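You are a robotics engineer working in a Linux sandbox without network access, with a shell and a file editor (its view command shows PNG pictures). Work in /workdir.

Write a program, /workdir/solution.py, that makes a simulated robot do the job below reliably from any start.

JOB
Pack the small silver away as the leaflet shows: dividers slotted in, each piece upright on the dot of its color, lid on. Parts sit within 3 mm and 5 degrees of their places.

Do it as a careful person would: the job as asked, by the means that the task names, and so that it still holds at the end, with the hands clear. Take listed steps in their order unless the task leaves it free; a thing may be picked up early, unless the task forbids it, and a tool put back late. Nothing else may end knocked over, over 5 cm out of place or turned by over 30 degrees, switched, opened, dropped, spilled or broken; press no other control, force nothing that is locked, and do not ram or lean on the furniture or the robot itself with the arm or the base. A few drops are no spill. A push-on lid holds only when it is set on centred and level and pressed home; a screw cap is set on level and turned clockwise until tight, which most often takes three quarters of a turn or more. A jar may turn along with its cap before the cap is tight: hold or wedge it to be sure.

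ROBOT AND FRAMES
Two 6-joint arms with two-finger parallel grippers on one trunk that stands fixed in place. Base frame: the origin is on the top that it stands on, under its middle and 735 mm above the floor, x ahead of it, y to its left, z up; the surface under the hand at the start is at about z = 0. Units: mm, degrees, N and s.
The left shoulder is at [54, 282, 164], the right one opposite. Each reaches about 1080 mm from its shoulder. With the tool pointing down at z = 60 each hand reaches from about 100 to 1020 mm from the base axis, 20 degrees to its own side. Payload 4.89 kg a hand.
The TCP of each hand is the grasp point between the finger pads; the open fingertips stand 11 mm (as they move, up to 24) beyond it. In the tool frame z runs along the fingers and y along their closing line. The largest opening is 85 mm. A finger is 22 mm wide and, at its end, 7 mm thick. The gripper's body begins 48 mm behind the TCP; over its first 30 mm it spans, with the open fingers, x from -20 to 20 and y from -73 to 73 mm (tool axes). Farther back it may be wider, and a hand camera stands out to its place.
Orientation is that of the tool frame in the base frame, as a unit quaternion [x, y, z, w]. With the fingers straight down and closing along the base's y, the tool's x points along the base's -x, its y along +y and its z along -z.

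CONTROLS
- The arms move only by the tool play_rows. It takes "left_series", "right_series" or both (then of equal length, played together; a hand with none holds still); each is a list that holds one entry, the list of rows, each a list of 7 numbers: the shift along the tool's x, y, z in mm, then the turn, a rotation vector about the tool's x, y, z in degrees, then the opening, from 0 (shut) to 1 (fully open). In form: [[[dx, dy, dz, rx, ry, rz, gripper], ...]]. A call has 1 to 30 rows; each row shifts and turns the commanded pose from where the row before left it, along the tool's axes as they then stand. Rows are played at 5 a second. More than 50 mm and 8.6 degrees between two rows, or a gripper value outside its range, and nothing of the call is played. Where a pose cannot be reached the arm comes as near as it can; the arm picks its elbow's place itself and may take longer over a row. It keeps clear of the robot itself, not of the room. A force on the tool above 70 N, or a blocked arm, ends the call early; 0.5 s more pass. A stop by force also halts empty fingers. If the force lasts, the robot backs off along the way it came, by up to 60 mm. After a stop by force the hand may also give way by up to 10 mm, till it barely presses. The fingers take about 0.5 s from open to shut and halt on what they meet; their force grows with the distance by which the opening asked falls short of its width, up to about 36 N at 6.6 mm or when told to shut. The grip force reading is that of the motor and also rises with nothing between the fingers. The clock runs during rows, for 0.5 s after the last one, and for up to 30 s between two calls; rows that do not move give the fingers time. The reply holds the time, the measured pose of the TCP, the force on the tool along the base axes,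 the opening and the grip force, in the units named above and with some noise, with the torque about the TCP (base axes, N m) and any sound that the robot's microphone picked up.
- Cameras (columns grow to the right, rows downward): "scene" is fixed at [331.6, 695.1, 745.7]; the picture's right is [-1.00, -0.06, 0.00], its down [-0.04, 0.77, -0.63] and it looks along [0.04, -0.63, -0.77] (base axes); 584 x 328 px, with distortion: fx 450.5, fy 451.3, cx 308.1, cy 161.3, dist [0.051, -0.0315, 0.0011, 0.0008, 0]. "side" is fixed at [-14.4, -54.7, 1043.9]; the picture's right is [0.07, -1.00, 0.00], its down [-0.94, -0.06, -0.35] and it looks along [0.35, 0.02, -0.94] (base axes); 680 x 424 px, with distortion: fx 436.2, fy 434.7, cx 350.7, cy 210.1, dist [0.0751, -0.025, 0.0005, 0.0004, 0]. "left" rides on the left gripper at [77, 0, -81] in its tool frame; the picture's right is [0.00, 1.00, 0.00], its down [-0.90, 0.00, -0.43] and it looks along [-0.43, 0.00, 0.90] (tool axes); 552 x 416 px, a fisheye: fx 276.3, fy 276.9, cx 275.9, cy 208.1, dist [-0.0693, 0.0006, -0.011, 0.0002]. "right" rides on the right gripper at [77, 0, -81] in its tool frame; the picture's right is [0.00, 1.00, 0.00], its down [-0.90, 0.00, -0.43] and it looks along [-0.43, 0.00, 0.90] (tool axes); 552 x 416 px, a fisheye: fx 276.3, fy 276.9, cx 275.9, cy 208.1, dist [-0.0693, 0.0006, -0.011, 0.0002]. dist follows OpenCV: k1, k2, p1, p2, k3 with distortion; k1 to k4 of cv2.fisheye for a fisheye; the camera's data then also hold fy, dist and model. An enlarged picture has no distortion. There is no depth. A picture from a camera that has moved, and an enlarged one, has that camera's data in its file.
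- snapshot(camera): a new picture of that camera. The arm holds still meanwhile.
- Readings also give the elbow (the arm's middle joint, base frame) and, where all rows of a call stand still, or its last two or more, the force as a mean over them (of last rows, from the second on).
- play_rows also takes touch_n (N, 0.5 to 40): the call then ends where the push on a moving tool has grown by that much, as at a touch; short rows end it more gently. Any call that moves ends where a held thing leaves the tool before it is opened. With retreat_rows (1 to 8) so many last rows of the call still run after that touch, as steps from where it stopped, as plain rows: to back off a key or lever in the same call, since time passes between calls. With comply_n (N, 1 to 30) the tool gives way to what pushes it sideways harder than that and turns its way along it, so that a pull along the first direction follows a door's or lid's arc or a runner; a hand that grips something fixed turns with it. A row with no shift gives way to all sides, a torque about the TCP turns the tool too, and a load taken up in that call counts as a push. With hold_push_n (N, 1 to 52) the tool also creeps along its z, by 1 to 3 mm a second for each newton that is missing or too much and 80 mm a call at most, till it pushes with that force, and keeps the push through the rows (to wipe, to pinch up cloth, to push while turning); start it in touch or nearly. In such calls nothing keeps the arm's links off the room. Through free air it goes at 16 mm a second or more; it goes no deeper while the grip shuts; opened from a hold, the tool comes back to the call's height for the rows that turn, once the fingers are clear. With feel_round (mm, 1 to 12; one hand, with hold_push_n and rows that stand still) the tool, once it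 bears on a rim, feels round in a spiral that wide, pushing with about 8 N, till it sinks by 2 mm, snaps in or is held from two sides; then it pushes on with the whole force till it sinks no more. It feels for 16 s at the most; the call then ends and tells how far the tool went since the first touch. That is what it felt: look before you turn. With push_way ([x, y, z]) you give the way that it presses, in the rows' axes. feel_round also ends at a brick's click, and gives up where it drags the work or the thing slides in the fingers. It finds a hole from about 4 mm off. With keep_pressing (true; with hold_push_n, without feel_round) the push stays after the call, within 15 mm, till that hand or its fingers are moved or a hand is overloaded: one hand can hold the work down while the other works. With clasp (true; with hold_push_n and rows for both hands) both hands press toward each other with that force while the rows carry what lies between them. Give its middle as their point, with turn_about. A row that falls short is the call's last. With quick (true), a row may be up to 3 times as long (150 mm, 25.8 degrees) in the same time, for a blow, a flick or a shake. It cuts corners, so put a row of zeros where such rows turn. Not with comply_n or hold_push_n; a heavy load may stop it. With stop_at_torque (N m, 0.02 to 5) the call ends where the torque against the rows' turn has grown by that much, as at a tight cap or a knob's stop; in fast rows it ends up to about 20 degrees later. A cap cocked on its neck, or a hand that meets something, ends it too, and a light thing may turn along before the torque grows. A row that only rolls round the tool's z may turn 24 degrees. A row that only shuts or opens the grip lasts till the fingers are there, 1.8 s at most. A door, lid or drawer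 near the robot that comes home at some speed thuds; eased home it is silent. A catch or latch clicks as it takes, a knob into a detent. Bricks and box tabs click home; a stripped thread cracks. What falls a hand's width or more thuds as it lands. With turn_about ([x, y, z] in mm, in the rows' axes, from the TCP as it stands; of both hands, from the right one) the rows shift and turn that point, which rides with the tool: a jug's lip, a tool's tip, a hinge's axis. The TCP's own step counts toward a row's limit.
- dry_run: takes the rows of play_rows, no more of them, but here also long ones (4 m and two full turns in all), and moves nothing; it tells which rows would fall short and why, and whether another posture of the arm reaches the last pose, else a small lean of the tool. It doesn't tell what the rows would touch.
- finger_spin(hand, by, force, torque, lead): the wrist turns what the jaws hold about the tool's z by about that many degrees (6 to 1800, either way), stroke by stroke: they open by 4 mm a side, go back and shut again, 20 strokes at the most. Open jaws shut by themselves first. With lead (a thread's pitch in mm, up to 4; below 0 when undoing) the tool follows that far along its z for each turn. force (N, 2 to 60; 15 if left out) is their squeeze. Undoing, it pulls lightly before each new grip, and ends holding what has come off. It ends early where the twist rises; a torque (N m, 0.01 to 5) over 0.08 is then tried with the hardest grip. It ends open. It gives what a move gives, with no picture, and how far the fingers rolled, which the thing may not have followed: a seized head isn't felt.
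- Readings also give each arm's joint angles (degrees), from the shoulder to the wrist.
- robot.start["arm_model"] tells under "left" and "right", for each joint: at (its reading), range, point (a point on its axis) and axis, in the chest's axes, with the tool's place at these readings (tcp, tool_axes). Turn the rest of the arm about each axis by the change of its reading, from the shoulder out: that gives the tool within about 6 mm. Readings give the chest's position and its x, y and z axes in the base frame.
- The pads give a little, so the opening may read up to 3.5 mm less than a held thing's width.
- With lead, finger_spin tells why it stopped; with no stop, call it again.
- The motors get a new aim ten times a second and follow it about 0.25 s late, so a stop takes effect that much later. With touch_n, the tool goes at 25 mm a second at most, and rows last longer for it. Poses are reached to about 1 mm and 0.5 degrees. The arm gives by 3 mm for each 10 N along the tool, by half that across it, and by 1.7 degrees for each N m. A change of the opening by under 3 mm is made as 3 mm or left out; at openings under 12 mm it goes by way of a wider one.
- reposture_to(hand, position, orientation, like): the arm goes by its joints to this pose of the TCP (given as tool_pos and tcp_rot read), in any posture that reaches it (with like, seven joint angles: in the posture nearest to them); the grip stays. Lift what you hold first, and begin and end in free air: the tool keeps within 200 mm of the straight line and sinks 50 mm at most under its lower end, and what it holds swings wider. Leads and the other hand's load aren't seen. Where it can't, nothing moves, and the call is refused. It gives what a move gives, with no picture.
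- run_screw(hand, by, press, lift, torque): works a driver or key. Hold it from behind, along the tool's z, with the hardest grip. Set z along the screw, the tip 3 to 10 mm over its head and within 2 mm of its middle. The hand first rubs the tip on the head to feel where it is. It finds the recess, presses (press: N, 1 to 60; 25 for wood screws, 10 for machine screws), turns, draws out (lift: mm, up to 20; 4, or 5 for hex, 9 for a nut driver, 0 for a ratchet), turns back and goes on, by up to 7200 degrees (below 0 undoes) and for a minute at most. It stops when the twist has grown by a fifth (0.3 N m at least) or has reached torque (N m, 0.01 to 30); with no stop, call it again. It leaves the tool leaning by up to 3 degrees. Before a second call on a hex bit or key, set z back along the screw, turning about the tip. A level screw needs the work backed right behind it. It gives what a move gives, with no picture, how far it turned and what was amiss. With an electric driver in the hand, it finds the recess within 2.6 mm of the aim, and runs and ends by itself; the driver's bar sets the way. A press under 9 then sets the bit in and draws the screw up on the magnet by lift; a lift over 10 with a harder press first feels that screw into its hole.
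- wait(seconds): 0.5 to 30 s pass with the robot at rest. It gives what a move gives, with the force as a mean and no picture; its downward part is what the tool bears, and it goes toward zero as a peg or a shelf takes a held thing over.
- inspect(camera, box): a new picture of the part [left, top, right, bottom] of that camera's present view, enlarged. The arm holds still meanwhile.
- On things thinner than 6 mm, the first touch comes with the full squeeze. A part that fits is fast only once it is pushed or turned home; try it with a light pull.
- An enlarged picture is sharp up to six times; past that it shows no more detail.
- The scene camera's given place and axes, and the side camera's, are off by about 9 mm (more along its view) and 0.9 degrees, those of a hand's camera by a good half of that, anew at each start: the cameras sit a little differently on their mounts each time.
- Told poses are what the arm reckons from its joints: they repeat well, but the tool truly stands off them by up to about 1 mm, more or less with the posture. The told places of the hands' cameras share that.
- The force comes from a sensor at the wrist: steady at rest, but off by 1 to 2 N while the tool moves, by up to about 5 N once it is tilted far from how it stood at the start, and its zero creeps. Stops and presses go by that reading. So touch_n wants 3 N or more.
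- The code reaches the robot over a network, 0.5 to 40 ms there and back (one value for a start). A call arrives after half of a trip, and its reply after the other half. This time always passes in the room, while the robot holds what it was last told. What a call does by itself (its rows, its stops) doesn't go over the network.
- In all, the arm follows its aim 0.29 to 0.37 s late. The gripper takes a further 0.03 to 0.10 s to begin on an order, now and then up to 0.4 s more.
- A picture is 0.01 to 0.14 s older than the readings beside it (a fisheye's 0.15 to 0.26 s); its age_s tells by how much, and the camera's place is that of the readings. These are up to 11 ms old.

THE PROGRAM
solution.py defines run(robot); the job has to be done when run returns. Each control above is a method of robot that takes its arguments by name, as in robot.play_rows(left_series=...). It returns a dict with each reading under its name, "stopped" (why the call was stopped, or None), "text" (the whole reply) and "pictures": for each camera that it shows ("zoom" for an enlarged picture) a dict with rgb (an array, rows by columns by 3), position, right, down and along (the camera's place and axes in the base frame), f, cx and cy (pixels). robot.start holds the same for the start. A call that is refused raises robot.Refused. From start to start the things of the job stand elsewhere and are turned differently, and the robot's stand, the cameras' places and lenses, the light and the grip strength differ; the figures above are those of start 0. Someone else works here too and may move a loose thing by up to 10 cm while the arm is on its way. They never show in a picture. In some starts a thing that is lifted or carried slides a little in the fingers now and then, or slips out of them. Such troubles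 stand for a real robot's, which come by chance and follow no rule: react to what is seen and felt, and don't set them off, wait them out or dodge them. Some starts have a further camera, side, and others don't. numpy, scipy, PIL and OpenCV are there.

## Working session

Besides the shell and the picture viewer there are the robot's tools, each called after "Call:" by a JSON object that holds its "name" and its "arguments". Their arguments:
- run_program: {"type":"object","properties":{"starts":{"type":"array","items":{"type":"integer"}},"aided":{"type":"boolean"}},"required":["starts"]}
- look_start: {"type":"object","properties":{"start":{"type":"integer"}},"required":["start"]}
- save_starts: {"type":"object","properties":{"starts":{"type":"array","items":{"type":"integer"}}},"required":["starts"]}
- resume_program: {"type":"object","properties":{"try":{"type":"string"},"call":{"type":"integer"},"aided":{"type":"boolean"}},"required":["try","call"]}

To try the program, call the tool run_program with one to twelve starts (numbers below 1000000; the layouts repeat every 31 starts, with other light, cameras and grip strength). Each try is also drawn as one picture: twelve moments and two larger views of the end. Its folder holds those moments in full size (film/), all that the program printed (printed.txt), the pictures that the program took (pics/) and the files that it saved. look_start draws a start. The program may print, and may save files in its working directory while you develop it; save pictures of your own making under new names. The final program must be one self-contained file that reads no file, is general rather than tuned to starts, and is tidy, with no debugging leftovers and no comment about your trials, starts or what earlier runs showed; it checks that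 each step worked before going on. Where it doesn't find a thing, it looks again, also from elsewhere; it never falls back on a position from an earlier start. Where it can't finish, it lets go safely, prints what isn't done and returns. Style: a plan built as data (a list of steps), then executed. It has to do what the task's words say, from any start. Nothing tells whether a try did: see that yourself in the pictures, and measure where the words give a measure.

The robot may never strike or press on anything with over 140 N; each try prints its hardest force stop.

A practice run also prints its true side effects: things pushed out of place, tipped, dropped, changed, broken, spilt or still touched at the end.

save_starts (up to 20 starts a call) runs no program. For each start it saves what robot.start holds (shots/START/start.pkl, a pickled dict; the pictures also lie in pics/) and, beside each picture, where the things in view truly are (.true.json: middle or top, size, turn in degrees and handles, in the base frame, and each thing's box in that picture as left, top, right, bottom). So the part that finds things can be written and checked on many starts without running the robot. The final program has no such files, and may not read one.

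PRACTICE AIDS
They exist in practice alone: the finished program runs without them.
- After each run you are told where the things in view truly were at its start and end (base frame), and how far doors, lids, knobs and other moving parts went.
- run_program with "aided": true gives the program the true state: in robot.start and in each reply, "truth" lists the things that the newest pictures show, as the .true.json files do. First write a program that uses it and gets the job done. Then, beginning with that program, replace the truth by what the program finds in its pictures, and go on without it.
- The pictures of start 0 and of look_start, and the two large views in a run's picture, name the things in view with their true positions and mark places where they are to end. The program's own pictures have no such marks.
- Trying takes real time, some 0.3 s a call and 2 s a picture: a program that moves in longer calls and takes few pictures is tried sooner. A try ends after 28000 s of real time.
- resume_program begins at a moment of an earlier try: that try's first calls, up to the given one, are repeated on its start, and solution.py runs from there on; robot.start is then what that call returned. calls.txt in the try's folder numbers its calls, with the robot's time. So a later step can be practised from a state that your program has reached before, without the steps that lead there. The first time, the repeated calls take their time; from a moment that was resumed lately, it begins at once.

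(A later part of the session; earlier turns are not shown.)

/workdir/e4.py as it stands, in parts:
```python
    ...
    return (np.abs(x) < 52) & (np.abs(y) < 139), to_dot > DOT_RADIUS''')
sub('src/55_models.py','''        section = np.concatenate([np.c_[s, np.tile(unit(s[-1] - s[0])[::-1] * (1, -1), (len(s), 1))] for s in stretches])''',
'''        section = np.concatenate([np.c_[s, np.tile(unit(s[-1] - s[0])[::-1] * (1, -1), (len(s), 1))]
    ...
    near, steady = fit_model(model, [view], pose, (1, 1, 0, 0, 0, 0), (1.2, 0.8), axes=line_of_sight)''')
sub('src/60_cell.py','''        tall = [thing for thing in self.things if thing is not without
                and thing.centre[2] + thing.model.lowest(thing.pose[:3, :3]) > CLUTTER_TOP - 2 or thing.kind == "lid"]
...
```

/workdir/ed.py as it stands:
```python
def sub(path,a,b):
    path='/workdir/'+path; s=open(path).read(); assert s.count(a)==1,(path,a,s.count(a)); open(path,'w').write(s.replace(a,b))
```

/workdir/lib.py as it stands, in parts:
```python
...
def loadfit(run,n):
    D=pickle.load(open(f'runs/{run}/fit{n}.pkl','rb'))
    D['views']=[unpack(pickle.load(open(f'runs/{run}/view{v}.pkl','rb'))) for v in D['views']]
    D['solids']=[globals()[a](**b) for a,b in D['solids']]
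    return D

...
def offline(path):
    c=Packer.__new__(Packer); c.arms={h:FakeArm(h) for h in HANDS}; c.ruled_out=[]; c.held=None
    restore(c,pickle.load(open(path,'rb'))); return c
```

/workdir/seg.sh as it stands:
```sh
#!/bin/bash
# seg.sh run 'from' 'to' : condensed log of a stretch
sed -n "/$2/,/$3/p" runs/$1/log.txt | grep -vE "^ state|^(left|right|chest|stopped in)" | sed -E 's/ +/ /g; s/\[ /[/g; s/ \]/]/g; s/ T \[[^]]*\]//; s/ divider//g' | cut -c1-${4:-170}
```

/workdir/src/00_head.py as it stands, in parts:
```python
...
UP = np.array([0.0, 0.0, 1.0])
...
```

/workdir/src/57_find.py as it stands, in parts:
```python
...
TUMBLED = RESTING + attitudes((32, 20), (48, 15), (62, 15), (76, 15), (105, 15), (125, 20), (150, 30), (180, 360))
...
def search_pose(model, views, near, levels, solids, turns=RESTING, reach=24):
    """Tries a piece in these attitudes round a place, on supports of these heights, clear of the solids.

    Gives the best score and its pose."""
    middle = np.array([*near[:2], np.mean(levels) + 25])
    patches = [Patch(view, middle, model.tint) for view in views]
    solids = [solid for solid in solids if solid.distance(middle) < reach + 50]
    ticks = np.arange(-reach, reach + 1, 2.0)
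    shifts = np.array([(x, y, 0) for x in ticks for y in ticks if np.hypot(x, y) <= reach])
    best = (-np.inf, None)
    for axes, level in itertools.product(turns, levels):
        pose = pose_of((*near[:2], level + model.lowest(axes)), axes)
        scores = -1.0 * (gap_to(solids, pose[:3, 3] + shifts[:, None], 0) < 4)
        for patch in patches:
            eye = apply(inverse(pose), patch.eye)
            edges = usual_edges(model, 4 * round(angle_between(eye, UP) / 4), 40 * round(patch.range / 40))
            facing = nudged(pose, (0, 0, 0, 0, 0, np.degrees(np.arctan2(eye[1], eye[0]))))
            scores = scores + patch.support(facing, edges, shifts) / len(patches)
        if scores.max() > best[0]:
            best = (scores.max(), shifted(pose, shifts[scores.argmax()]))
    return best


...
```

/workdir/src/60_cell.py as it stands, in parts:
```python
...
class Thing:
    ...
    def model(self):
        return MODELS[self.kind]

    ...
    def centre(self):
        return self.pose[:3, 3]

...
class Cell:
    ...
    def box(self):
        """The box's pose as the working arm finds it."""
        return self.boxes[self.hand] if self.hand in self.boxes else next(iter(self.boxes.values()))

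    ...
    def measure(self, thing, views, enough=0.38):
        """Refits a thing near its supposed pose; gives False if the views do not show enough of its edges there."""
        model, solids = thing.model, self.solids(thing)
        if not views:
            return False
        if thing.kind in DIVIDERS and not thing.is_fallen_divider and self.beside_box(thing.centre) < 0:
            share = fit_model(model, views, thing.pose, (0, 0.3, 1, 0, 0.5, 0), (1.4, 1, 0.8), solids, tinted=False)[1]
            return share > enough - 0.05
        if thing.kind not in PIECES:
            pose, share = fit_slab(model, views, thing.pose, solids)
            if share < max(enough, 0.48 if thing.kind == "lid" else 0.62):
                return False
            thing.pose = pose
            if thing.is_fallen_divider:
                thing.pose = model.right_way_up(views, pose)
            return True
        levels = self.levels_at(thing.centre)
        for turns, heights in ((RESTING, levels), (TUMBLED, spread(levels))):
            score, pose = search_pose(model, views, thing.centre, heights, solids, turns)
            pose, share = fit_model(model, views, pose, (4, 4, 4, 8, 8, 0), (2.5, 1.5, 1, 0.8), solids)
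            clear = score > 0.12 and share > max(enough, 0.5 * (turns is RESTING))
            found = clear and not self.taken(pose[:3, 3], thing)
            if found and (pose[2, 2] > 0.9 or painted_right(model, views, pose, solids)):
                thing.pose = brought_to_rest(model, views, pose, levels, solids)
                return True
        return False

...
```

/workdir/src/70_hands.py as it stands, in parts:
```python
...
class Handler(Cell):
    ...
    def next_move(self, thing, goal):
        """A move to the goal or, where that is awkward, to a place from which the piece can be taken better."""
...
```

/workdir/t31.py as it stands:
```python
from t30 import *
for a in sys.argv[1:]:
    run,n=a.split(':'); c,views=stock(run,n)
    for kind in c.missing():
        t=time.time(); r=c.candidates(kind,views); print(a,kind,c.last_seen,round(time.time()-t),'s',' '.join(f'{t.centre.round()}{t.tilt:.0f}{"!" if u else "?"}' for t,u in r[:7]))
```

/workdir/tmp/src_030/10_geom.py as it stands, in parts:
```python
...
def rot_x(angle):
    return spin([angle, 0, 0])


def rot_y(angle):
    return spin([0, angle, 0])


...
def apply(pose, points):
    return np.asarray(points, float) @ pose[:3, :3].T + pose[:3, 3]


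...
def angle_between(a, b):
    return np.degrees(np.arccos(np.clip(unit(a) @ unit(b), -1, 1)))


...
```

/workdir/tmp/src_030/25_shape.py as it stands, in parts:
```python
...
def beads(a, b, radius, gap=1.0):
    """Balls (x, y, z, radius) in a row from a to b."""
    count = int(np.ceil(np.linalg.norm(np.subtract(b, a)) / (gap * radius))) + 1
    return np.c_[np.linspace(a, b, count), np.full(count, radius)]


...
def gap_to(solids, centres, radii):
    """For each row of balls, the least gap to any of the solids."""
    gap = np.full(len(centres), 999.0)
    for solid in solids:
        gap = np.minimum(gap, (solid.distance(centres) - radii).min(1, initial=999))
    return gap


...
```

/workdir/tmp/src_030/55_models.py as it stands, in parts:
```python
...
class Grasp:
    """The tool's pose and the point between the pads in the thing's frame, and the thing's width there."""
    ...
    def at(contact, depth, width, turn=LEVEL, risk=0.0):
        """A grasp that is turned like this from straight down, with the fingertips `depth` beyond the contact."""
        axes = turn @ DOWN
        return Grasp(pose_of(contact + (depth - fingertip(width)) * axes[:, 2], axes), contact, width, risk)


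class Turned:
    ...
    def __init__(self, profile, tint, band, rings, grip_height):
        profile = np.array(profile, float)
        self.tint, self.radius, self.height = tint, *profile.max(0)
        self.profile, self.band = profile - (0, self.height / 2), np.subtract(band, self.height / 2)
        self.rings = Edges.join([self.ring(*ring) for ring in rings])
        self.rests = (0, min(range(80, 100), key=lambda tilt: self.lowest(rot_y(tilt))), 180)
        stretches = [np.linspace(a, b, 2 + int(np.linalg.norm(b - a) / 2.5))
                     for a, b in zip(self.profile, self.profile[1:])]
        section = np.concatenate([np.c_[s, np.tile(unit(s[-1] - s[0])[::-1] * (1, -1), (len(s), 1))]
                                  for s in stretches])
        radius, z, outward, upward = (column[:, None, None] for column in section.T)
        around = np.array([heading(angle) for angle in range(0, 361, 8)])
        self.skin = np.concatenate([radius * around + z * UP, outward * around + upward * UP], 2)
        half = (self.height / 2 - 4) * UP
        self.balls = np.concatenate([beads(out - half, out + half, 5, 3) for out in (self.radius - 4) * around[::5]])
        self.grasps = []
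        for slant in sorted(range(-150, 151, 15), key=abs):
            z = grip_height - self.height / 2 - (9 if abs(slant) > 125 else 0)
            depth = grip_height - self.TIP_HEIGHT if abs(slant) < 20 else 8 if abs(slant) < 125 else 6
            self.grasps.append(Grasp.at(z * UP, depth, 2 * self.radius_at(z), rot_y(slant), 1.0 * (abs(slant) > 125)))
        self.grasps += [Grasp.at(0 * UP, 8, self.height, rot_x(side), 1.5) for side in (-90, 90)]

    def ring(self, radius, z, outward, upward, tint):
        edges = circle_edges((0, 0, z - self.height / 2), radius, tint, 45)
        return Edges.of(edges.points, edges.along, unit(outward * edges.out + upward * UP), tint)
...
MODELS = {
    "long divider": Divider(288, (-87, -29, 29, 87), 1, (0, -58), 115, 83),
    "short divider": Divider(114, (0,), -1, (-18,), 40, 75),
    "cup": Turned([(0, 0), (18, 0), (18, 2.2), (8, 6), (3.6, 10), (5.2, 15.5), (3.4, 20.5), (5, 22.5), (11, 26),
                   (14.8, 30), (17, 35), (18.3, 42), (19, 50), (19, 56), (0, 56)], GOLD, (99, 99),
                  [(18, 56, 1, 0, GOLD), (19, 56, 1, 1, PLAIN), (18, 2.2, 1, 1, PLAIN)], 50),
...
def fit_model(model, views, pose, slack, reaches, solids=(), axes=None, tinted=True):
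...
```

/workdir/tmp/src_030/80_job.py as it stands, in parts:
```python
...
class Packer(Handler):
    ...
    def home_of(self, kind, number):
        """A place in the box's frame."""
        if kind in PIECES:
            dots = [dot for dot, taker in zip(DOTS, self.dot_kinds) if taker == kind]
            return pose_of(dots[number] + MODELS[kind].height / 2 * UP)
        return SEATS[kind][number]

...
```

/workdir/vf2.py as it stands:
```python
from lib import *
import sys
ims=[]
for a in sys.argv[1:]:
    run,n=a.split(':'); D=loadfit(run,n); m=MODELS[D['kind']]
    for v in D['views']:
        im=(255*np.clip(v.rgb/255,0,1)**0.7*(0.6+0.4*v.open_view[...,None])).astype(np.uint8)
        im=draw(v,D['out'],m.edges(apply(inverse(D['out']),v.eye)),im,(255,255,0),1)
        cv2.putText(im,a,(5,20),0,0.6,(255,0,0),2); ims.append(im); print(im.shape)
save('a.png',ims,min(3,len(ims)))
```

Call:
{"name": "run_program", "arguments": {"starts": [133,134,135], "aided": true}}

```text
start 133: the program ran to its end; ended at 2274 s after 1467 calls; force stops 0; side effects: none; picture: runs/032_start133/film.png
truly, at the start (base frame, mm): long divider middle [315.0, 257.0, 23.0], turned 0.0 degrees; short divider middle [240.0, 317.0, 23.0], turned 0.0 degrees; short divider middle [240.0, 377.0, 23.0], turned 0.0 degrees; short divider middle [390.0, 317.0, 23.0], turned 0.0 degrees; short divider middle [390.0, 377.0, 23.0], turned 0.0 degrees; salt cellar middle [102.0, -60.0, 24.0], turned 174.0 degrees; cordial cup middle [97.0, 113.0, 28.0], turned -73.0 degrees; cordial cup middle [374.0, -238.0, 36.0], turned -87.0 degrees; cordial cup middle [351.0, -158.0, 36.0], turned -90.0 degrees; pepper pot middle [273.0, -158.0, 36.0], turned -90.0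 degrees; pepper pot middle [442.0, -313.0, 36.0], turned 124.0 degrees; cordial cup middle [158.0, -238.0, 36.0], turned 56.0 degrees; cordial cup middle [218.0, -308.0, 36.0], turned -64.0 degrees; cordial cup middle [249.0, -220.0, 36.0], turned 30.0 degrees; salt cellar middle [416.0, -170.0, 32.0], turned -118.0 degrees; storage box lid middle [403.0, 47.0, 52.0], turned -90.0 degrees
truly, at the end (base frame, mm): long divider middle [236.0, 47.0, 35.0], turned -90.0 degrees; short divider middle [235.0, -40.0, 35.0], turned 0.0 degrees; short divider middle [236.0, 76.0, 35.0], turned 0.0 degrees; short divider middle [235.0, 18.0, 35.0], turned 0.0 degrees; short divider middle [235.0, 134.0, 35.0], turned 0.0 degrees; salt cellar middle [205.0, -69.0, 44.0], turned 169.0 degrees; cordial cup middle [205.0, -11.0, 48.0], turned 84.0 degrees; cordial cup middle [265.0, 47.0, 48.0], turned -14.0 degrees; cordial cup middle [265.0, -11.0, 48.0], turned -97.0 degrees; pepper pot middle [265.0, -70.0, 48.0], turned 35.0 degrees; pepper pot middle [205.0, 163.0, 48.0], turned 116.0 degrees; cordial cup middle [205.0, 47.0, 48.0], turned 93.0 degrees; cordial cup middle [265.0, 105.0, 48.0], turned 64.0 degrees; cordial cup middle [205.0, 104.0, 48.0], turned 58.0 degrees; salt cellar middle [265.0, 162.0, 44.0], turned -141.0 degrees; storage box lid middle [235.0, 47.0, 63.0], turned -90.0 degrees
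pack cup 1 of 6: INJECTED drop at [205. -11. 130.] lid False box True
pack cup 2 of 6: INJECTED drop at [265. -11. 130.] lid False box True
pack cup 3 of 6: INJECTED drop at [238. -56. 149.] lid False box True
pack cup 4 of 6: INJECTED drop at [349. -87. 138.] lid True box False
pack cup 5 of 6: INJECTED drop at [256. -68. 177.] lid False box True
pack pepper pot 1 of 2: INJECTED drop at [265. -69. 130.] lid False box True
The box is packed and its lid is on.

start 134: the program ran to its end; ended at 2220 s after 1395 calls; force stops 0; side effects: none; picture: runs/032_start134/film.png
truly, at the start (base frame, mm): long divider middle [315.0, 257.0, 23.0], turned 0.0 degrees; short divider middle [240.0, 317.0, 23.0], turned 0.0 degrees; short divider middle [240.0, 377.0, 23.0], turned 0.0 degrees; short divider middle [390.0, 317.0, 23.0], turned 0.0 degrees; short divider middle [390.0, 377.0, 23.0], turned 0.0 degrees; salt cellar middle [226.0, -219.0, 32.0], turned -172.0 degrees; cordial cup middle [170.0, -172.0, 36.0], turned -2.0 degrees; cordial cup middle [506.0, -299.0, 18.0], turned -103.0 degrees; cordial cup middle [369.0, -148.0, 36.0], turned -47.0 degrees; pepper pot middle [57.0, -207.0, 28.0], turned 169.0 degrees; pepper pot middle [384.0, -344.0, 36.0], turned 17.0 degrees; cordial cup middle [203.0, -293.0, 36.0], turned 135.0 degrees; cordial cup middle [242.0, -388.0, 18.0], turned -172.0 degrees; cordial cup middle [293.0, -161.0, 36.0], turned -48.0 degrees; salt cellar middle [429.0, -158.0, 32.0], turned -90.0 degrees; storage box lid middle [403.0, 47.0, 52.0], turned -90.0 degrees
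truly, at the end (base frame, mm): long divider middle [236.0, 47.0, 35.0], turned -90.0 degrees; short divider middle [235.0, -40.0, 35.0], turned 0.0 degrees; short divider middle [236.0, 76.0, 35.0], turned 0.0 degrees; short divider middle [235.0, 18.0, 35.0], turned 0.0 degrees; short divider middle [236.0, 134.0, 35.0], turned 0.0 degrees; salt cellar middle [229.0, -221.0, 32.0], turned -175.0 degrees; cordial cup middle [205.0, 46.0, 48.0], turned 48.0 degrees; cordial cup middle [205.0, 106.0, 48.0], turned -117.0 degrees; cordial cup middle [264.0, -10.0, 48.0], turned -51.0 degrees; pepper pot middle [57.0, -207.0, 28.0], turned 169.0 degrees; pepper pot middle [384.0, -344.0, 36.0], turned 17.0 degrees; cordial cup middle [264.0, 47.0, 48.0], turned 138.0 degrees; cordial cup middle [283.0, -54.0, 47.0], turned 89.0 degrees; cordial cup middle [206.0, -11.0, 48.0], turned -69.0 degrees; salt cellar middle [429.0, -158.0, 32.0], turned -90.0 degrees; storage box lid middle [403.0, 47.0, 52.0], turned -90.0 degrees
pack cup 1 of 6: INJECTED drop at [202. -63. 140.] lid False box True
pack cup 3 of 6: INJECTED drop at [231. -64. 156.] lid False box True
pack cup 3 of 6: the right arm can't get down there
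pack cup 4 of 6: INJECTED drop at [294.   4. 140.] lid False box True
pack cup 5 of 6: INJECTED drop at [306.  20. 160.] lid False box False
pack cup 5 of 6: no way to take the cup
pack cup 5 of 6: no way to take the cup
pack cup 6 of 6: no way to take the cup
pack cup 6 of 6: no way to take the cup
pack cup 6 of 6: no way to take the cup
pack cup 6 of 6: no way to take the cup
pack cup 6 of 6: no way to take the cup
pack cup 6 of 6: no way to take the cup
pack cup 6 of 6: no way to take the cup
Not done: pack cup 6 of 6; pack pepper pot 1 of 2; pack pepper pot 2 of 2; pack salt cellar 1 of 2; pack salt cellar 2 of 2; check the pieces and put the lid on

start 135: the program ran to its end; ended at 2163 s after 1370 calls; force stops 0; side effects: none; picture: runs/032_start135/film.png
truly, at the start (base frame, mm): long divider middle [315.0, 257.0, 23.0], turned 0.0 degrees; short divider middle [240.0, 317.0, 23.0], turned 0.0 degrees; short divider middle [240.0, 377.0, 23.0], turned 0.0 degrees; short divider middle [390.0, 317.0, 23.0], turned 0.0 degrees; short divider middle [390.0, 377.0, 23.0], turned 0.0 degrees; salt cellar middle [32.0, -150.0, 24.0], turned -85.0 degrees; cordial cup middle [94.0, -58.0, 28.0], turned -126.0 degrees; cordial cup middle [436.0, -325.0, 36.0], turned -25.0 degrees; cordial cup middle [362.0, -154.0, 36.0], turned 48.0 degrees; pepper pot middle [44.0, -247.0, 28.0], turned -167.0 degrees; pepper pot middle [329.0, -336.0, 36.0], turned 158.0 degrees; cordial cup middle [219.0, -199.0, 36.0], turned -30.0 degrees; cordial cup middle [233.0, -339.0, 36.0], turned 162.0 degrees; cordial cup middle [351.0, -233.0, 36.0], turned -90.0 degrees; salt cellar middle [429.0, -158.0, 32.0], turned -90.0 degrees; storage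 box lid middle [403.0, 47.0, 52.0], turned -90.0 degrees
truly, at the end (base frame, mm): long divider middle [235.0, 48.0, 35.0], turned -90.0 degrees; short divider middle [235.0, -40.0, 35.0], turned 0.0 degrees; short divider middle [235.0, 76.0, 35.0], turned 0.0 degrees; short divider middle [235.0, 18.0, 35.0], turned 0.0 degrees; short divider middle [236.0, 135.0, 35.0], turned 0.0 degrees; salt cellar middle [32.0, -150.0, 24.0], turned -85.0 degrees; cordial cup middle [140.0, -27.0, 27.0], turned -121.0 degrees; cordial cup middle [265.0, 47.0, 48.0], turned 14.0 degrees; cordial cup middle [264.0, -10.0, 48.0], turned 54.0 degrees; pepper pot middle [44.0, -247.0, 28.0], turned -167.0 degrees; pepper pot middle [329.0, -336.0, 36.0], turned 158.0 degrees; cordial cup middle [205.0, -11.0, 48.0], turned -4.0 degrees; cordial cup middle [205.0, 106.0, 48.0], turned 87.0 degrees; cordial cup middle [204.0, 47.0, 48.0], turned -85.0 degrees; salt cellar middle [429.0, -158.0, 32.0], turned -90.0 degrees; storage box lid middle [404.0, 47.0, 52.0], turned -90.0 degrees
pack cup 1 of 6: INJECTED drop at [204. -11. 130.] lid False box True
pack cup 2 of 6: INJECTED drop at [282. -30. 130.] lid False box True
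pack cup 4 of 6: INJECTED drop at [291. -62. 157.] lid False box True
pack cup 5 of 6: a cup is not where it was
pack cup 5 of 6: no way to take the cup
pack cup 6 of 6: a cup is not where it was
pack cup 6 of 6: no way to take the cup
pack cup 6 of 6: no way to take the cup
pack cup 6 of 6: a cup is not where it was
pack cup 6 of 6: no way to take the cup
pack cup 6 of 6: no way to take the cup
pack cup 6 of 6: no way to take the cup
Not done: pack cup 6 of 6; pack pepper pot 1 of 2; pack pepper pot 2 of 2; pack salt cellar 1 of 2; pack salt cellar 2 of 2; check the pieces and put the lid on
```

```bash
cd /workdir && ./seg.sh 032_start134 "== pack cup 5" "== take" 180 | grep -v "fit_box\|find_box\|slab lid" | head -36; echo; ./seg.sh 032_start135 "== pack cup 4" "== take" 180 | grep -v "fit_box\|find_box\|slab lid" | head -75
```

```text
== pack cup 5 of 6 c957 1010s
 fit108 c963 measure cup sh=0.57 at=[242.3 -388.2 19.2] mv=0.3/1.8 t=89.4 y=-80.9 err=[0.3 -0.2 1.2] tt=90
 fit109 c963 brought_to_rest cup sh=0.58 at=[242.1 -388.1 18.6] mv=0.2/0.0 t=89.0 y=-81.7 err=[0.1 -0.1 0.6] tt=90
 next_move c963 1.0s cup [242.12 -388.05 18.61] tilt 89 -> right cost 10.5/5.1 slant 60 legs 4 goals 1 [205.5 105.24 48.35]
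 fit110 c968 confirm cup sh=0.63 at=[242.1 -387.6 18.6] mv=0.5/0.1 t=89.0 y=12.1 err=[0.1 0.4 0.6] tt=90
 fit111 c978 confirm cup sh=0.73 at=[241.6 -388.5 18.6] mv=1.0/0.2 t=89.0 y=12.0 err=[-0.4 -0.5 0.6] tt=90
 pick c980 11.5s opening 37.6 F [-0.8 -0.7 -1.]
!! pack cup 5 of 6: INJECTED drop at [306. 20. 160.] lid False box False
 stock5 c1014 3 Counter({'cup': 1})
 candidates c1014 47.8s cup [286. 38. 76.24]76? [180. 38. 62.24]76? [222. 150. 67.62]125? [286. 46. 81.04]62? [280. 148. 60.24]76? [230. 48. 71.]90? [226. 4. 71.]90? [282. -8. 83.6
 fit113 c1020 measure cup sh=0.23 at=[182.8 41.7 68.4] mv=1.0/4.5 t=93.3 y=-168.5 err=[-22.2 -4.3 20.4] tt=0
 fit114 c1020 measure cup sh=0.28 at=[184.7 47.5 82.7] mv=1.3/1.7 t=125.3 y=180.0 err=[-20.3 1.5 34.7] tt=0
 fit115 c1026 measure cup sh=0.21 at=[182.8 47.8 67.2] mv=2.0/3.0 t=91.6 y=171.3 err=[-22.2 1.8 19.2] tt=0
 fit116 c1026 measure cup sh=0.21 at=[184.1 47.7 83.5] mv=0.3/0.5 t=124.9 y=180.0 err=[-20.9 1.7 35.5] tt=0
 fit117 c1032 measure cup sh=0.21 at=[212.3 163.2 37.6] mv=1.8/6.3 t=83.7 y=90.4 err=[7.3 117.2 -10.4] tt=0
 fit118 c1032 measure cup sh=0.21 at=[212.3 163.2 37.6] mv=1.8/6.3 t=83.7 y=90.4 err=[7.3 117.2 -10.4] tt=0
 fit119 c1038 measure cup sh=0.16 at=[212.8 161.7 36.8] mv=2.4/2.3 t=88.1 y=89.4 err=[7.8 115.7 -11.2] tt=0
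 fit120 c1038 measure cup sh=0.14 at=[213.6 165.6 43.8] mv=1.9/1.6 t=106.6 y=90.0 err=[8.6 119.6 -4.2] tt=0
 fit121 c1044 measure cup sh=0.31 at=[270.1 149.7 37.3] mv=2.9/1.4 t=88.6 y=-179.9 err=[6.1 102.7 -10.7] tt=0
 fit122 c1044 measure cup sh=0.18 at=[275.9 152.4 46.3] mv=0.8/1.0 t=90.2 y=-9.5 err=[11.9 105.4 -1.7] tt=0
 fit123 c1050 measure cup sh=0.17 at=[277.6 164.2 39.1] mv=1.6/2.4 t=88.0 y=-89.4 err=[13.6 117.2 -8.9] tt=0
 fit124 c1050 measure cup sh=0.17 at=[269.1 160.7 36.1] mv=3.4/1.2 t=90.4 y=-90.6 err=[5.1 113.7 -11.9] tt=0
 fit125 c1056 measure cup sh=0.19 at=[281.9 -30.7 65.] mv=4.5/4.8 t=94.6 y=-49.3 err=[-1.1 23.3 18.] tt=109
 fit126 c1056 measure cup sh=0.22 at=[281. -31.7 56.8] mv=1.0/2.5 t=60.3 y=134.9 err=[-2. 22.3 9.8] tt=109
 fit127 c1062 measure cup sh=0.18 at=[280.9 -29.9 68.8] mv=0.9/2.4 t=92.0 y=-49.3 err=[-2.1 24.1 21.8] tt=109
 fit128 c1062 measure cup sh=0.28 at=[283.2 -32.3 53.9] mv=3.4/5.0 t=62.2 y=135.0 err=[0.2 21.7 6.9] tt=109
 stock6 c1108 14 Counter({'cup': 1})
 candidates c1108 53.2s cup [268. 114. 55.]90? [280. -56. 61.6]105? [206. -10. 80.]180? [204. 162. 63.]90? [206. -10. 80.]180? [266. 88. 69.]90? [240. -66. 55.]90? [268. 0. 85.75]1
 fit129 c1114 measure cup sh=0.25 at=[267.9 94.3 39.9] mv=0.9/0.9 t=89.1 y=180.0 err=[3.9 47.3 -8.1] tt=0
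 fit130 c1114 measure cup sh=0.21 at=[270.8 97.8 48.7] mv=2.1/2.5 t=92.4 y=-0.4 err=[6.8 50.8 0.7] tt=0
 fit131 c1120 measure cup sh=0.17 at=[278.1 105.6 38.1] mv=0.9/6.3 t=94.0 y=92.4 err=[14.1 58.6 -9.9] tt=0
 fit132 c1120 measure cup sh=0.14 at=[266. 100.8 51.8] mv=0.9/5.8 t=70.8 y=89.6 err=[2. 53.8 3.8] tt=0
 fit133 c1126 measure cup sh=0.34 at=[272.6 -73.7 35.5] mv=3.5/0.9 t=89.1 y=90.0 err=[-10.4 -19.7 -11.5] tt=109
 fit134 c1126 measure cup sh=0.31 at=[267.8 -73.3 45.6] mv=1.5/2.7 t=87.9 y=89.2 err=[-15.2 -19.3 -1.4] tt=109
 fit135 c1132 measure cup sh=0.25 at=[272.6 -73.7 35.6] mv=3.5/0.2 t=89.9 y=90.1 err=[-10.4 -19.7 -11.4] tt=109
 fit136 c1132 measure cup sh=0.58 at=[282.9 -54.1 48.] mv=2.5/5.8 t=109.3 y=29.6 err=[-0.1 -0.1 1.] tt=109

== pack cup 4 of 6 c826 977s
 fit92 c832 measure cup sh=0.77 at=[232.3 -338. 35.4] mv=0.6/0.2 t=0.2 y=-0.0 err=[-0.7 1. -0.6] tt=0
 fit93 c832 brought_to_rest cup sh=0.70 at=[232.3 -338.2 36.] mv=0.2/0.0 t=0.0 y=69.0 err=[-0.7 0.8 0.] tt=0
 next_move c832 0.3s cup [232.29 -338.22 36.] tilt 0 -> left cost 1.8/0.0 slant 0 legs 2 goals 1 [264.14 47.52 47.5]
 fit94 c836 confirm cup sh=0.89 at=[232.5 -338.2 36.] mv=0.2/2.0 t=0.0 y=82.0 err=[-0.5 0.8 0.] tt=0
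 fit95 c846 confirm cup sh=0.86 at=[232.6 -338.7 36.] mv=0.5/0.1 t=0.0 y=82.1 err=[-0.4 0.3 0.] tt=0
 pick c848 11.0s opening 37.0 F [0.2 0.9 0.2]
!! pack cup 4 of 6: INJECTED drop at [291. -62. 157.] lid False box True
 stock5 c877 3 Counter({'cup': 1})
 candidates c877 6.1s cup [294. -176. 27.]90! [200. 136. 69.]90? [198. 94. 69.]90? [152. 120. 19.]90? [200. 104. 69.]90? [146. 100. 95.]90? [200. 168. 39.]90? [146. -44. 69.]90?
 fit97 c883 measure cup sh=0.79 at=[435.1 -324.3 35.4] mv=1.1/0.2 t=0.2 y=-0.0 err=[-0.9 0.7 -0.6] tt=0
 fit98 c883 brought_to_rest cup sh=0.65 at=[435.4 -324.3 36.] mv=0.2/0.0 t=0.0 y=-169.0 err=[-0.6 0.7 0.] tt=0
 next_move c883 0.4s cup [435.37 -324.34 36.] tilt 0 -> left cost 1.9/0.0 slant 0 legs 2 goals 1 [264.14 47.52 47.5]
 fit99 c887 confirm cup sh=0.88 at=[435.5 -324.4 36.] mv=0.2/4.5 t=0.0 y=81.6 err=[-0.5 0.6 0.] tt=0
 fit100 c897 confirm cup sh=0.86 at=[435.5 -324.5 36.] mv=0.1/0.3 t=0.0 y=81.9 err=[-0.5 0.5 0.] tt=0
 pick c899 11.2s opening 36.3 F [-0.2 0.7 0.]
 fit101 c903 held cup sh=0.74 at=[264.2 47.7 130.6] mv=0.0/0.0 t=0.5 y=119.7 err=[-0.8 0.7 -0.4] tt=1
 call 913 {'touch_n': 5} pos [264.0, 47.2, 77.3] F [-0.2, 1.2, 1.3] touch []
 lower c913 8.1s short 0.2 goal [264.14 47.52 47.5] 120.09
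 fit102 c922 measure cup sh=0.80 at=[263.8 47.1 46.9] mv=1.3/0.3 t=0.3 y=0.0 err=[-1.2 0.1 -1.1] tt=0
 fit103 c922 brought_to_rest cup sh=0.63 at=[263.8 46.9 48.] mv=0.2/0.0 t=0.0 y=109.1 err=[-1.2 -0.1 0.] tt=0
== pack cup 5 of 6 c922 1057s
 fit104 c928 measure cup sh=0.39 at=[136.6 -24.3 31.8] mv=4.9/2.6 t=89.5 y=-8.7 err=[-3.4 2.7 4.8] tt=66
 fit105 c928 measure cup sh=0.37 at=[137.1 -25.7 27.8] mv=3.8/5.2 t=71.0 y=-0.2 err=[-2.9 1.3 0.8] tt=66
 fit106 c934 measure cup sh=0.31 at=[136.7 -24.6 30.7] mv=3.8/2.3 t=89.6 y=-8.9 err=[-3.3 2.4 3.7] tt=66
 fit107 c934 measure cup sh=0.35 at=[136.9 -25.7 27.3] mv=3.3/6.0 t=70.1 y=-0.2 err=[-3.1 1.3 0.3] tt=66
!! pack cup 5 of 6: a cup is not where it was
 stock6 c958 3 Counter({'cup': 1})
 candidates c958 66.7s cup [204. 48. 80.]180? [202. 48. 80.]180? [280. 46. 83.62]125? [200. 32. 85.75]150? [200. -24. 81.04]62? [250. 12. 88.]180? [136. -32. 39.44]76? [248. -10. 1
 fit109 c964 measure cup sh=0.25 at=[273.3 30. 82.3] mv=0.8/4.3 t=13.2 y=179.9 err=[8.3 -17. 34.3] tt=0
 fit110 c964 measure cup sh=0.27 at=[264.1 33.3 92.5] mv=0.8/4.7 t=79.1 y=90.5 err=[-0.9 -13.7 44.5] tt=0
 fit111 c970 measure cup sh=0.15 at=[275. 65.3 38.] mv=3.0/7.1 t=95.8 y=18.0 err=[10. 18.3 -10.] tt=0
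 fit112 c970 measure cup sh=0.22 at=[282.2 46.3 82.] mv=1.7/3.3 t=127.2 y=-0.1 err=[17.2 -0.7 34.] tt=0
 fit113 c976 measure cup sh=0.25 at=[218.9 48.3 93.1] mv=3.5/3.1 t=87.0 y=69.6 err=[14.9 1.3 45.1] tt=0
 fit114 c976 measure cup sh=0.18 at=[216.3 45.2 91.4] mv=0.9/3.8 t=122.8 y=20.1 err=[12.3 -1.8 43.4] tt=0
 fit115 c982 measure cup sh=0.18 at=[220.4 31.1 39.8] mv=2.0/3.9 t=93.3 y=-151.1 err=[16.4 -15.9 -8.2] tt=0
 fit116 c982 measure cup sh=0.18 at=[214. 46.3 86.8] mv=1.1/3.4 t=152.0 y=-0.1 err=[10. -0.7 38.8] tt=0
 fit117 c988 measure cup sh=0.25 at=[246.8 6.1 69.5] mv=1.0/3.2 t=87.4 y=-41.0 err=[-17.2 16.1 21.5] tt=0
 fit118 c988 measure cup sh=0.28 at=[251.2 1.7 81.2] mv=3.0/5.1 t=130.1 y=140.0 err=[-12.8 11.7 33.2] tt=0
 fit119 c994 measure cup sh=0.19 at=[266.1 19. 93.5] mv=1.8/4.0 t=90.2 y=8.0 err=[1.1 -28. 45.5] tt=0
 fit120 c994 measure cup sh=0.17 at=[262.3 -8.3 96.1] mv=0.5/2.6 t=177.4 y=-180.0 err=[-1.7 1.7 48.1] tt=0
 fit121 c1000 measure cup sh=0.19 at=[148.4 -47.6 28.3] mv=1.4/2.0 t=91.3 y=0.8 err=[8.4 -20.6 1.3] tt=66
 fit122 c1000 measure cup sh=0.43 at=[137.5 -25.5 27.7] mv=5.0/6.3 t=69.8 y=-0.2 err=[-2.5 1.5 0.7] tt=66
 fit123 c1006 measure cup sh=0.26 at=[139.4 -24.9 28.5] mv=1.9/1.0 t=89.6 y=-10.4 err=[-0.6 2.1 1.5] tt=66
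 fit124 c1006 measure cup sh=0.63 at=[138.9 -26.1 27.1] mv=2.2/4.8 t=66.8 y=0.0 err=[-1.1 0.9 0.1] tt=66
 fit125 c1012 measure cup sh=0.13 at=[147.6 -5.1 27.] mv=1.7/6.9 t=83.1 y=179.9 err=[7.6 21.9 0.] tt=66
 fit126 c1012 measure cup sh=0.64 at=[139. -25.9 27.3] mv=1.7/4.8 t=66.8 y=-0.0 err=[-1. 1.1 0.3] tt=66
 next_move c1012 1.0s cup [138.99 -25.93 27.34] tilt 67 -> None
!! pack cup 5 of 6: no way to take the cup
 fit128 c1033 measure cup sh=0.66 at=[294.3 -174.2 26.] mv=1.0/1.6 t=89.0 y=-89.4 err=[-0.7 0.8 -1.] tt=89
 fit129 c1033 brought_to_rest cup sh=0.54 at=[294.5 -174.4 26.6] mv=0.2/0.1 t=89.0 y=-88.9 err=[-0.5 0.6 -0.4] tt=89
 next_move c1033 0.6s cup [294.49 -174.35 26.61] tilt 89 -> left cost 5.8/2.8 slant 45 legs 2 goals 1 [204.04 105.42 47.5]
 fit130 c1037 confirm cup sh=0.65 at=[294.6 -174. 26.6] mv=0.3/0.1 t=89.0 y=-88.8 err=[-0.4 1. -0.4] tt=89
 fit131 c1047 confirm cup sh=0.64 at=[295. -173.9 26.6] mv=0.4/0.3 t=89.0 y=-88.5 err=[0. 1.1 -0.4] tt=89
 pick c1049 13.3s opening 37.0 F [-0.2 0.2 -0.4]
 fit132 c1053 held cup sh=0.69 at=[202.4 105.6 129.7] mv=0.0/0.0 t=0.2 y=-134.9 err=[-0.6 -0.4 -0.3] tt=1
 call 1063 {'touch_n': 5} pos [211.0, 112.1, 80.7] F [-0.9, 1.6, 1.2] touch []
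 lower c1063 9.3s short 0.7 goal [204.04 105.42 47.5] -134.91
 fit133 c1072 measure cup sh=0.70 at=[204.1 105.8 47.4] mv=0.7/0.4 t=0.4 y=0.0 err=[-0.9 -0.2 -0.6] tt=0
 fit134 c1072 brought_to_rest cup sh=0.63 at=[204.3 105.6 48.] mv=0.3/0.0 t=0.0 y=-71.8 err=[-0.7 -0.4 0.] tt=0
== pack cup 6 of 6 c1072 1288s
 fit135 c1078 measure cup sh=0.19 at=[145.9 -48.1 26.4] mv=1.1/0.6 t=89.4 y=-180.0 err=[5.9 -21.1 -0.6] tt=66
 fit136 c1078 measure cup sh=0.39 at=[139.5 -24.9 24.5] mv=1.2/6.5 t=69.9 y=0.4 err=[-0.5 2.1 -2.5] tt=66
 fit137 c1084 measure cup sh=0.31 at=[136.8 -25.8 26.2] mv=0.9/3.4 t=86.7 y=10.5 err=[-3.2 1.2 -0.8] tt=66
 fit138 c1084 measure cup sh=0.36 at=[137.1 -27.1 28.1] mv=4.2/4.7 t=73.2 y=0.3 err=[-2.9 -0.1 1.1] tt=66
!! pack cup 6 of 6: a cup is not where it was
 stock7 c1108 3 Counter({'cup': 1})
 candidates c1108 8.6s cup [138. -24. 32.24]76? [196. -52. 69.]90? [258. 104. 69.]90? [190. 102. 95.]90? [236. 60. 82.04]17? [182. 272. 19.]90? [188. 48. 95.]90? [188. 48. 95.]90?
 fit140 c1114 measure cup sh=0.33 at=[137.9 -26. 26.9] mv=0.2/4.3 t=86.9 y=-8.5 err=[-2.1 1. -0.1] tt=66
 fit141 c1114 measure cup sh=0.44 at=[137.2 -25.8 27.4] mv=5.0/6.6 t=69.4 y=-0.1 err=[-2.8 1.2 0.4] tt=66
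 fit142 c1120 measure cup sh=0.27 at=[138.6 -27. 26.1] mv=1.5/6.3 t=84.9 y=11.9 err=[-1.4 0. -0.9] tt=66
 fit143 c1120 measure cup sh=0.42 at=[138.6 -26.2 27.] mv=5.8/8.4 t=67.6 y=0.0 err=[-1.4 0.8 -0.] tt=66
 fit144 c1126 measure cup sh=0.30 at=[147.6 -48.9 26.2] mv=1.5/4.2 t=94.2 y=0.2 err=[7.6 -21.9 -0.8] tt=66
 fit145 c1126 measure cup sh=0.63 at=[138.9 -26. 26.7] mv=2.3/4.9 t=66.9 y=0.0 err=[-1.1 1. -0.3] tt=66
 next_move c1126 1.1s cup [138.87 -26.03 26.74] tilt 67 -> None
```

```bash
cd /workdir && cat > t32.py <<'E'
from lib import *
for run,ns in (('032_start135',(105,107,122,136,138,141,143)),('032_start134',(134,136))):
  for n in ns:
    D=loadfit(run,n); m=MODELS[D['kind']]; p=D['pose']; out=[]
    for k in range(3):
        p,sh=fit_model(m,D['views'],p,(4,4,4,8,8,0),(2.5,1.5,1,0.8),D['solids']); out.append(f'{sh:.2f} {angle_between(p[:3,2],UP):.0f} {p[:3,3].round()}')
    p,sh=fit_model(m,D['views'],D['pose'],(4,4,4,8,8,0),(4,2.5,2.5,1.5,1,0.8),D['solids']); out.append(f'|| {sh:.2f} {angle_between(p[:3,2],UP):.0f} {p[:3,3].round()}')
    print(n,D['pose'][:3,3].round(),*out,sep=' | ')
E
python3 t32.py; python3 vf2.py 032_start135:107 032_start134:136 >/dev/null && python3 -c "
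import cv2; im=cv2.imread('tmp/a.png'); cv2.imwrite('tmp/a.png',cv2.resize(im,None,fx=0.7,fy=0.7,interpolation=cv2.INTER_AREA))"; sed -n 1,36p src/25_shape.py
```

```text
105 | [137. -27.  24.] | 0.35 71 [137. -26.  28.] | 0.41 71 [137. -25.  28.] | 0.41 71 [137. -25.  28.] | || 0.67 67 [139. -26.  27.]
107 | [137. -27.  24.] | 0.37 71 [137. -26.  28.] | 0.54 67 [139. -26.  27.] | 0.54 67 [139. -26.  27.] | || 0.55 67 [139. -26.  27.]
122 | [136. -24.  32.] | 0.44 70 [138. -26.  28.] | 0.68 67 [139. -26.  27.] | 0.67 67 [139. -26.  27.] | || 0.66 67 [139. -26.  27.]
136 | [139. -26.  24.] | 0.37 70 [140. -25.  24.] | 0.63 67 [139. -26.  26.] | 0.62 67 [139. -26.  26.] | || 0.63 67 [139. -26.  26.]
138 | [137. -28.  32.] | 0.36 74 [137. -27.  28.] | 0.63 67 [139. -26.  27.] | 0.62 67 [139. -26.  27.] | || 0.63 67 [139. -26.  27.]
141 | [136. -26.  32.] | 0.41 70 [137. -26.  27.] | 0.61 67 [139. -26.  27.] | 0.64 67 [139. -26.  27.] | || 0.63 67 [139. -26.  28.]
143 | [136. -26.  32.] | 0.36 69 [138. -26.  27.] | 0.55 67 [139. -26.  27.] | 0.55 67 [139. -26.  27.] | || 0.56 67 [139. -26.  27.]
134 | [268. -74.  47.] | 0.30 89 [268. -74.  46.] | 0.27 87 [268. -73.  45.] | 0.28 89 [268. -73.  46.] | || 0.27 87 [268. -73.  45.]
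136 | [282. -54.  46.] | 0.56 109 [283. -54.  48.] | 0.58 109 [283. -54.  48.] | 0.58 109 [283. -54.  48.] | || 0.57 109 [283. -54.  48.]
# ---------------------------------------------------------------- shapes and clearances

FULL_OPENING = 85.0
NO_LOAD = np.zeros((0, 4))
PARKED = np.array([-160.0, -12.0, 112.0, 100.0, 90.0, 0.0])


def fingertip(opening):
    """How far the fingertips stand beyond the TCP."""
    return 24.3 - 57.15 * (0.996 - np.sqrt(1 - (opening / 114.3 - 0.087) ** 2))


def beads(a, b, radius, gap=1.0):
    """Balls (x, y, z, radius) in a row from a to b."""
    count = int(np.ceil(np.linalg.norm(np.subtract(b, a)) / (gap * radius))) + 1
    return np.c_[np.linspace(a, b, count), np.full(count, radius)]


def hand_balls(opening):
    """The gripper with its camera as balls in the tool frame."""
    tip, pad = fingertip(opening), opening / 2
    knee = 69 + 4 * opening / FULL_OPENING
    balls = [beads((0, 0, -120), (0, 0, -220), 40, 0.7), beads((0, -18, -78), (0, 18, -78), 25),
             beads((0, -12, -60), (0, 12, -60), 15), beads((45, 0, -122), (70, 0, -108), 9, 1.5),
             [(81, 0, -98, 20)]]
    for side in (-1, 1):
        balls += [beads((-43, 8 * side, -88), (-43, 8 * side, -112), 14, 1.7)]
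        for x in (-8, 0, 8):
            balls += [beads((x, side * (pad + 3.5), tip - 3.2), (x, side * (pad + 3.5), tip - 34), 3.7, 2.1)]
        for x in (-5, 5):
            heel = (1.3 * x, side * (pad + 25), tip - 50)
            balls += [beads((x, side * (pad + 8), tip - 11), (x, side * (pad + 8), tip - 36), 5.5, 1.6),
                      beads((1.3 * x, side * (pad + 6), tip - 45), heel, 8, 1.4),
                      beads(heel, (1.6 * x, side * (knee - 8), -76), 9, 1.6)]
    return np.concatenate(balls)
```

View /workdir/tmp/a.png

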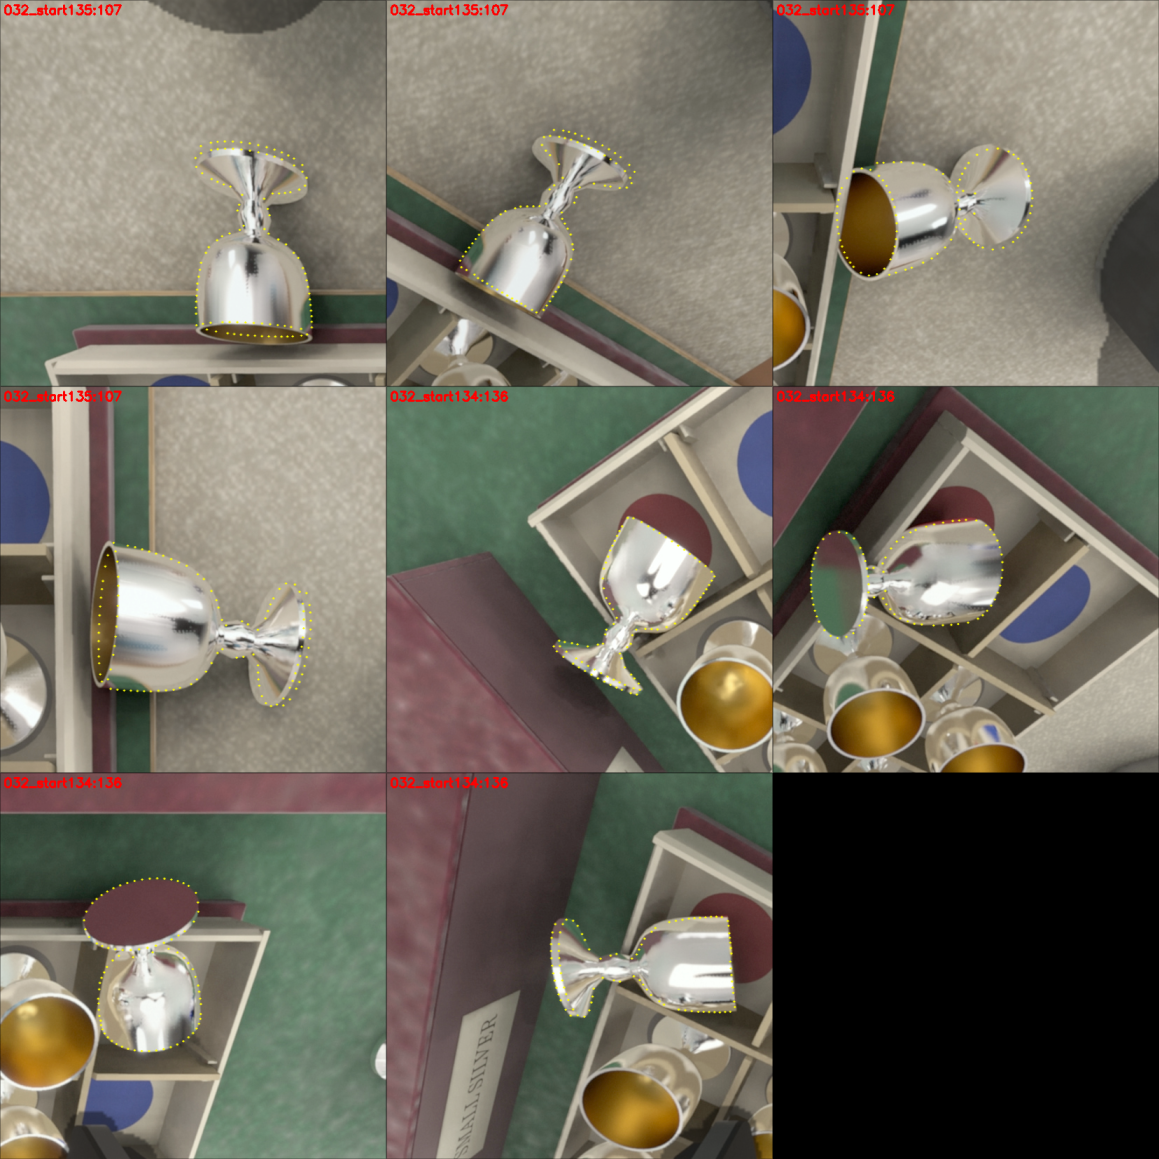

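```bash
cd /workdir && python3 - <<'E'
from ed import sub
sub('src/55_models.py','''        self.grasps += [Grasp.at(0 * UP, 8, self.height, rot_x(side), 1.5) for side in (-90, 90)]
''','''        self.grasps += [Grasp.at(0 * UP, 8, self.height, rot_x(side), 1.5) for side in (-90, 90)]
        self.grasps += [Grasp.at((3 - self.height / 2) * UP, 7, 2 * self.profile[1, 0], rot_y(side * slant), 2.5)
                        for slant in range(75, 166, 15) for side in (-1, 1)]
''')
sub('src/60_cell.py','''            pose, share = fit_model(model, views, pose, (4, 4, 4, 8, 8, 0), (2.5, 1.5, 1, 0.8), solids)
''','''            reaches = (4, 2.5) * (turns is TUMBLED) + (2.5, 1.5, 1, 0.8)
            pose, share = fit_model(model, views, pose, (4, 4, 4, 8, 8, 0), reaches, solids)
''')
sub('src/57_find.py','''        scores = -1.0 * (gap_to(solids, pose[:3, 3] + shifts[:, None], 0) < 4)
''','''        scores = -1.0 * (gap_to(solids, apply(pose, model.core) + shifts[:, None], 0) < (0 if solids else -1))
''')
E
sed -i 's/ < (0 if solids else -1))/ < 0)/' src/57_find.py
python3 - <<'E'
import os; os.chdir('/workdir')
from ed import sub
sub('src/55_models.py','''        self.balls = np.concatenate([beads(out - half, out + half, 5, 3) for out in (self.radius - 4) * around[::5]])
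''','''        self.balls = np.concatenate([beads(out - half, out + half, 5, 3) for out in (self.radius - 4) * around[::5]])
        self.core = np.linspace(-0.7, 0.7, 3)[:, None] * half
''')
sub('src/57_find.py','apply(pose, model.core) + shifts[:, None], 0) < 0)','apply(pose, model.core) + shifts[:, None], 0) < 2)')
E
python3 t31.py 032_start134:5 032_start134:6 032_start135:6 032_start135:7 031_start134:4
cat > t33.py <<'E'
from lib import *
import sys,time
for run,pos in (('032_start134',(283,-54)),('032_start135',(139,-26))):
    f=sorted(glob.glob(f'runs/{run}/state*.pkl'),key=lambda f:int(f.split('state')[1][:-4]))[-2]
    c=offline(f); t=min(c.things,key=lambda t:np.linalg.norm(t.centre[:2]-pos)); print(t.kind,t.centre,t.tilt)
    t0=time.time(); m=c.next_move(t,c.box@c.home_of('cup',5))
    print(time.time()-t0, m and (m.cost,m.fetch.cost,m.fetch.hand,m.grasp.contact,angle_between(m.grasp.tool[:3,2],-UP),len(m.fetch.shifts),m.goals[0][:3,3],(m.fetch.pose@m.grasp.tool)[:3,2]))
E
python3 t33.py
```

```text
032_start134:5 cup [306.65  19.6  159.98] 68 s [286.  46.  76.]76? [286.  46.  76.]76? [222. 150.  68.]125? [280. 148.  60.]76? [234.  48.  79.]90? [288.  -8.  79.]90? [276. 134.  65.]62?
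032_start134:6 cup [306.65  19.6  159.98] 95 s [268. 114.  55.]90? [280. -56.  62.]105? [204. 162.  63.]90? [266.  88.  69.]90? [240. -66.  55.]90? [204. 158.  69.]90? [266. 158.  62.]105?
032_start135:6 cup [138.98 -27.15  26.95] 123 s [274.  48.  86.]105? [200. -24.  81.]62? [206.  54.  96.]180? [204.  48. 104.]180? [250.  12.  88.]180? [136. -32.  39.]76? [250. -10.  79.]90?
032_start135:7 cup [138.99 -25.93  27.34] 17 s [138. -24.  32.]76? [258. 104.  69.]90? [196. -52.  69.]90? [188. 100.  95.]90? [236.  60.  82.]17? [182. 272.  19.]90? [190. 102.  95.]90?
031_start134:4 cup [258.46 -16.27 149.69] 32 s [306. -60.  70.]48? [286.  -4.  76.]76? [186. -12.  87.]90? [244. -12.  76.]76? [250. -12.  81.]62? [196.  44.  39.]90? [ 200. -320.   19.]90?
cup [282.89 -54.24  46.8 ] 109.27629136086048
2.1121060848236084 None
cup [139.06 -25.53  25.61] 68.49260191361772
3.161388397216797 (np.float64(13.627849410753303), np.float64(10.812477136157964), 'left', array([ -0.,  -0., -25.]), np.float64(75.00000000003071), 4, array([ 242., -224.,   27.]), array([ 0.1 ,  0.25, -0.96]))
```

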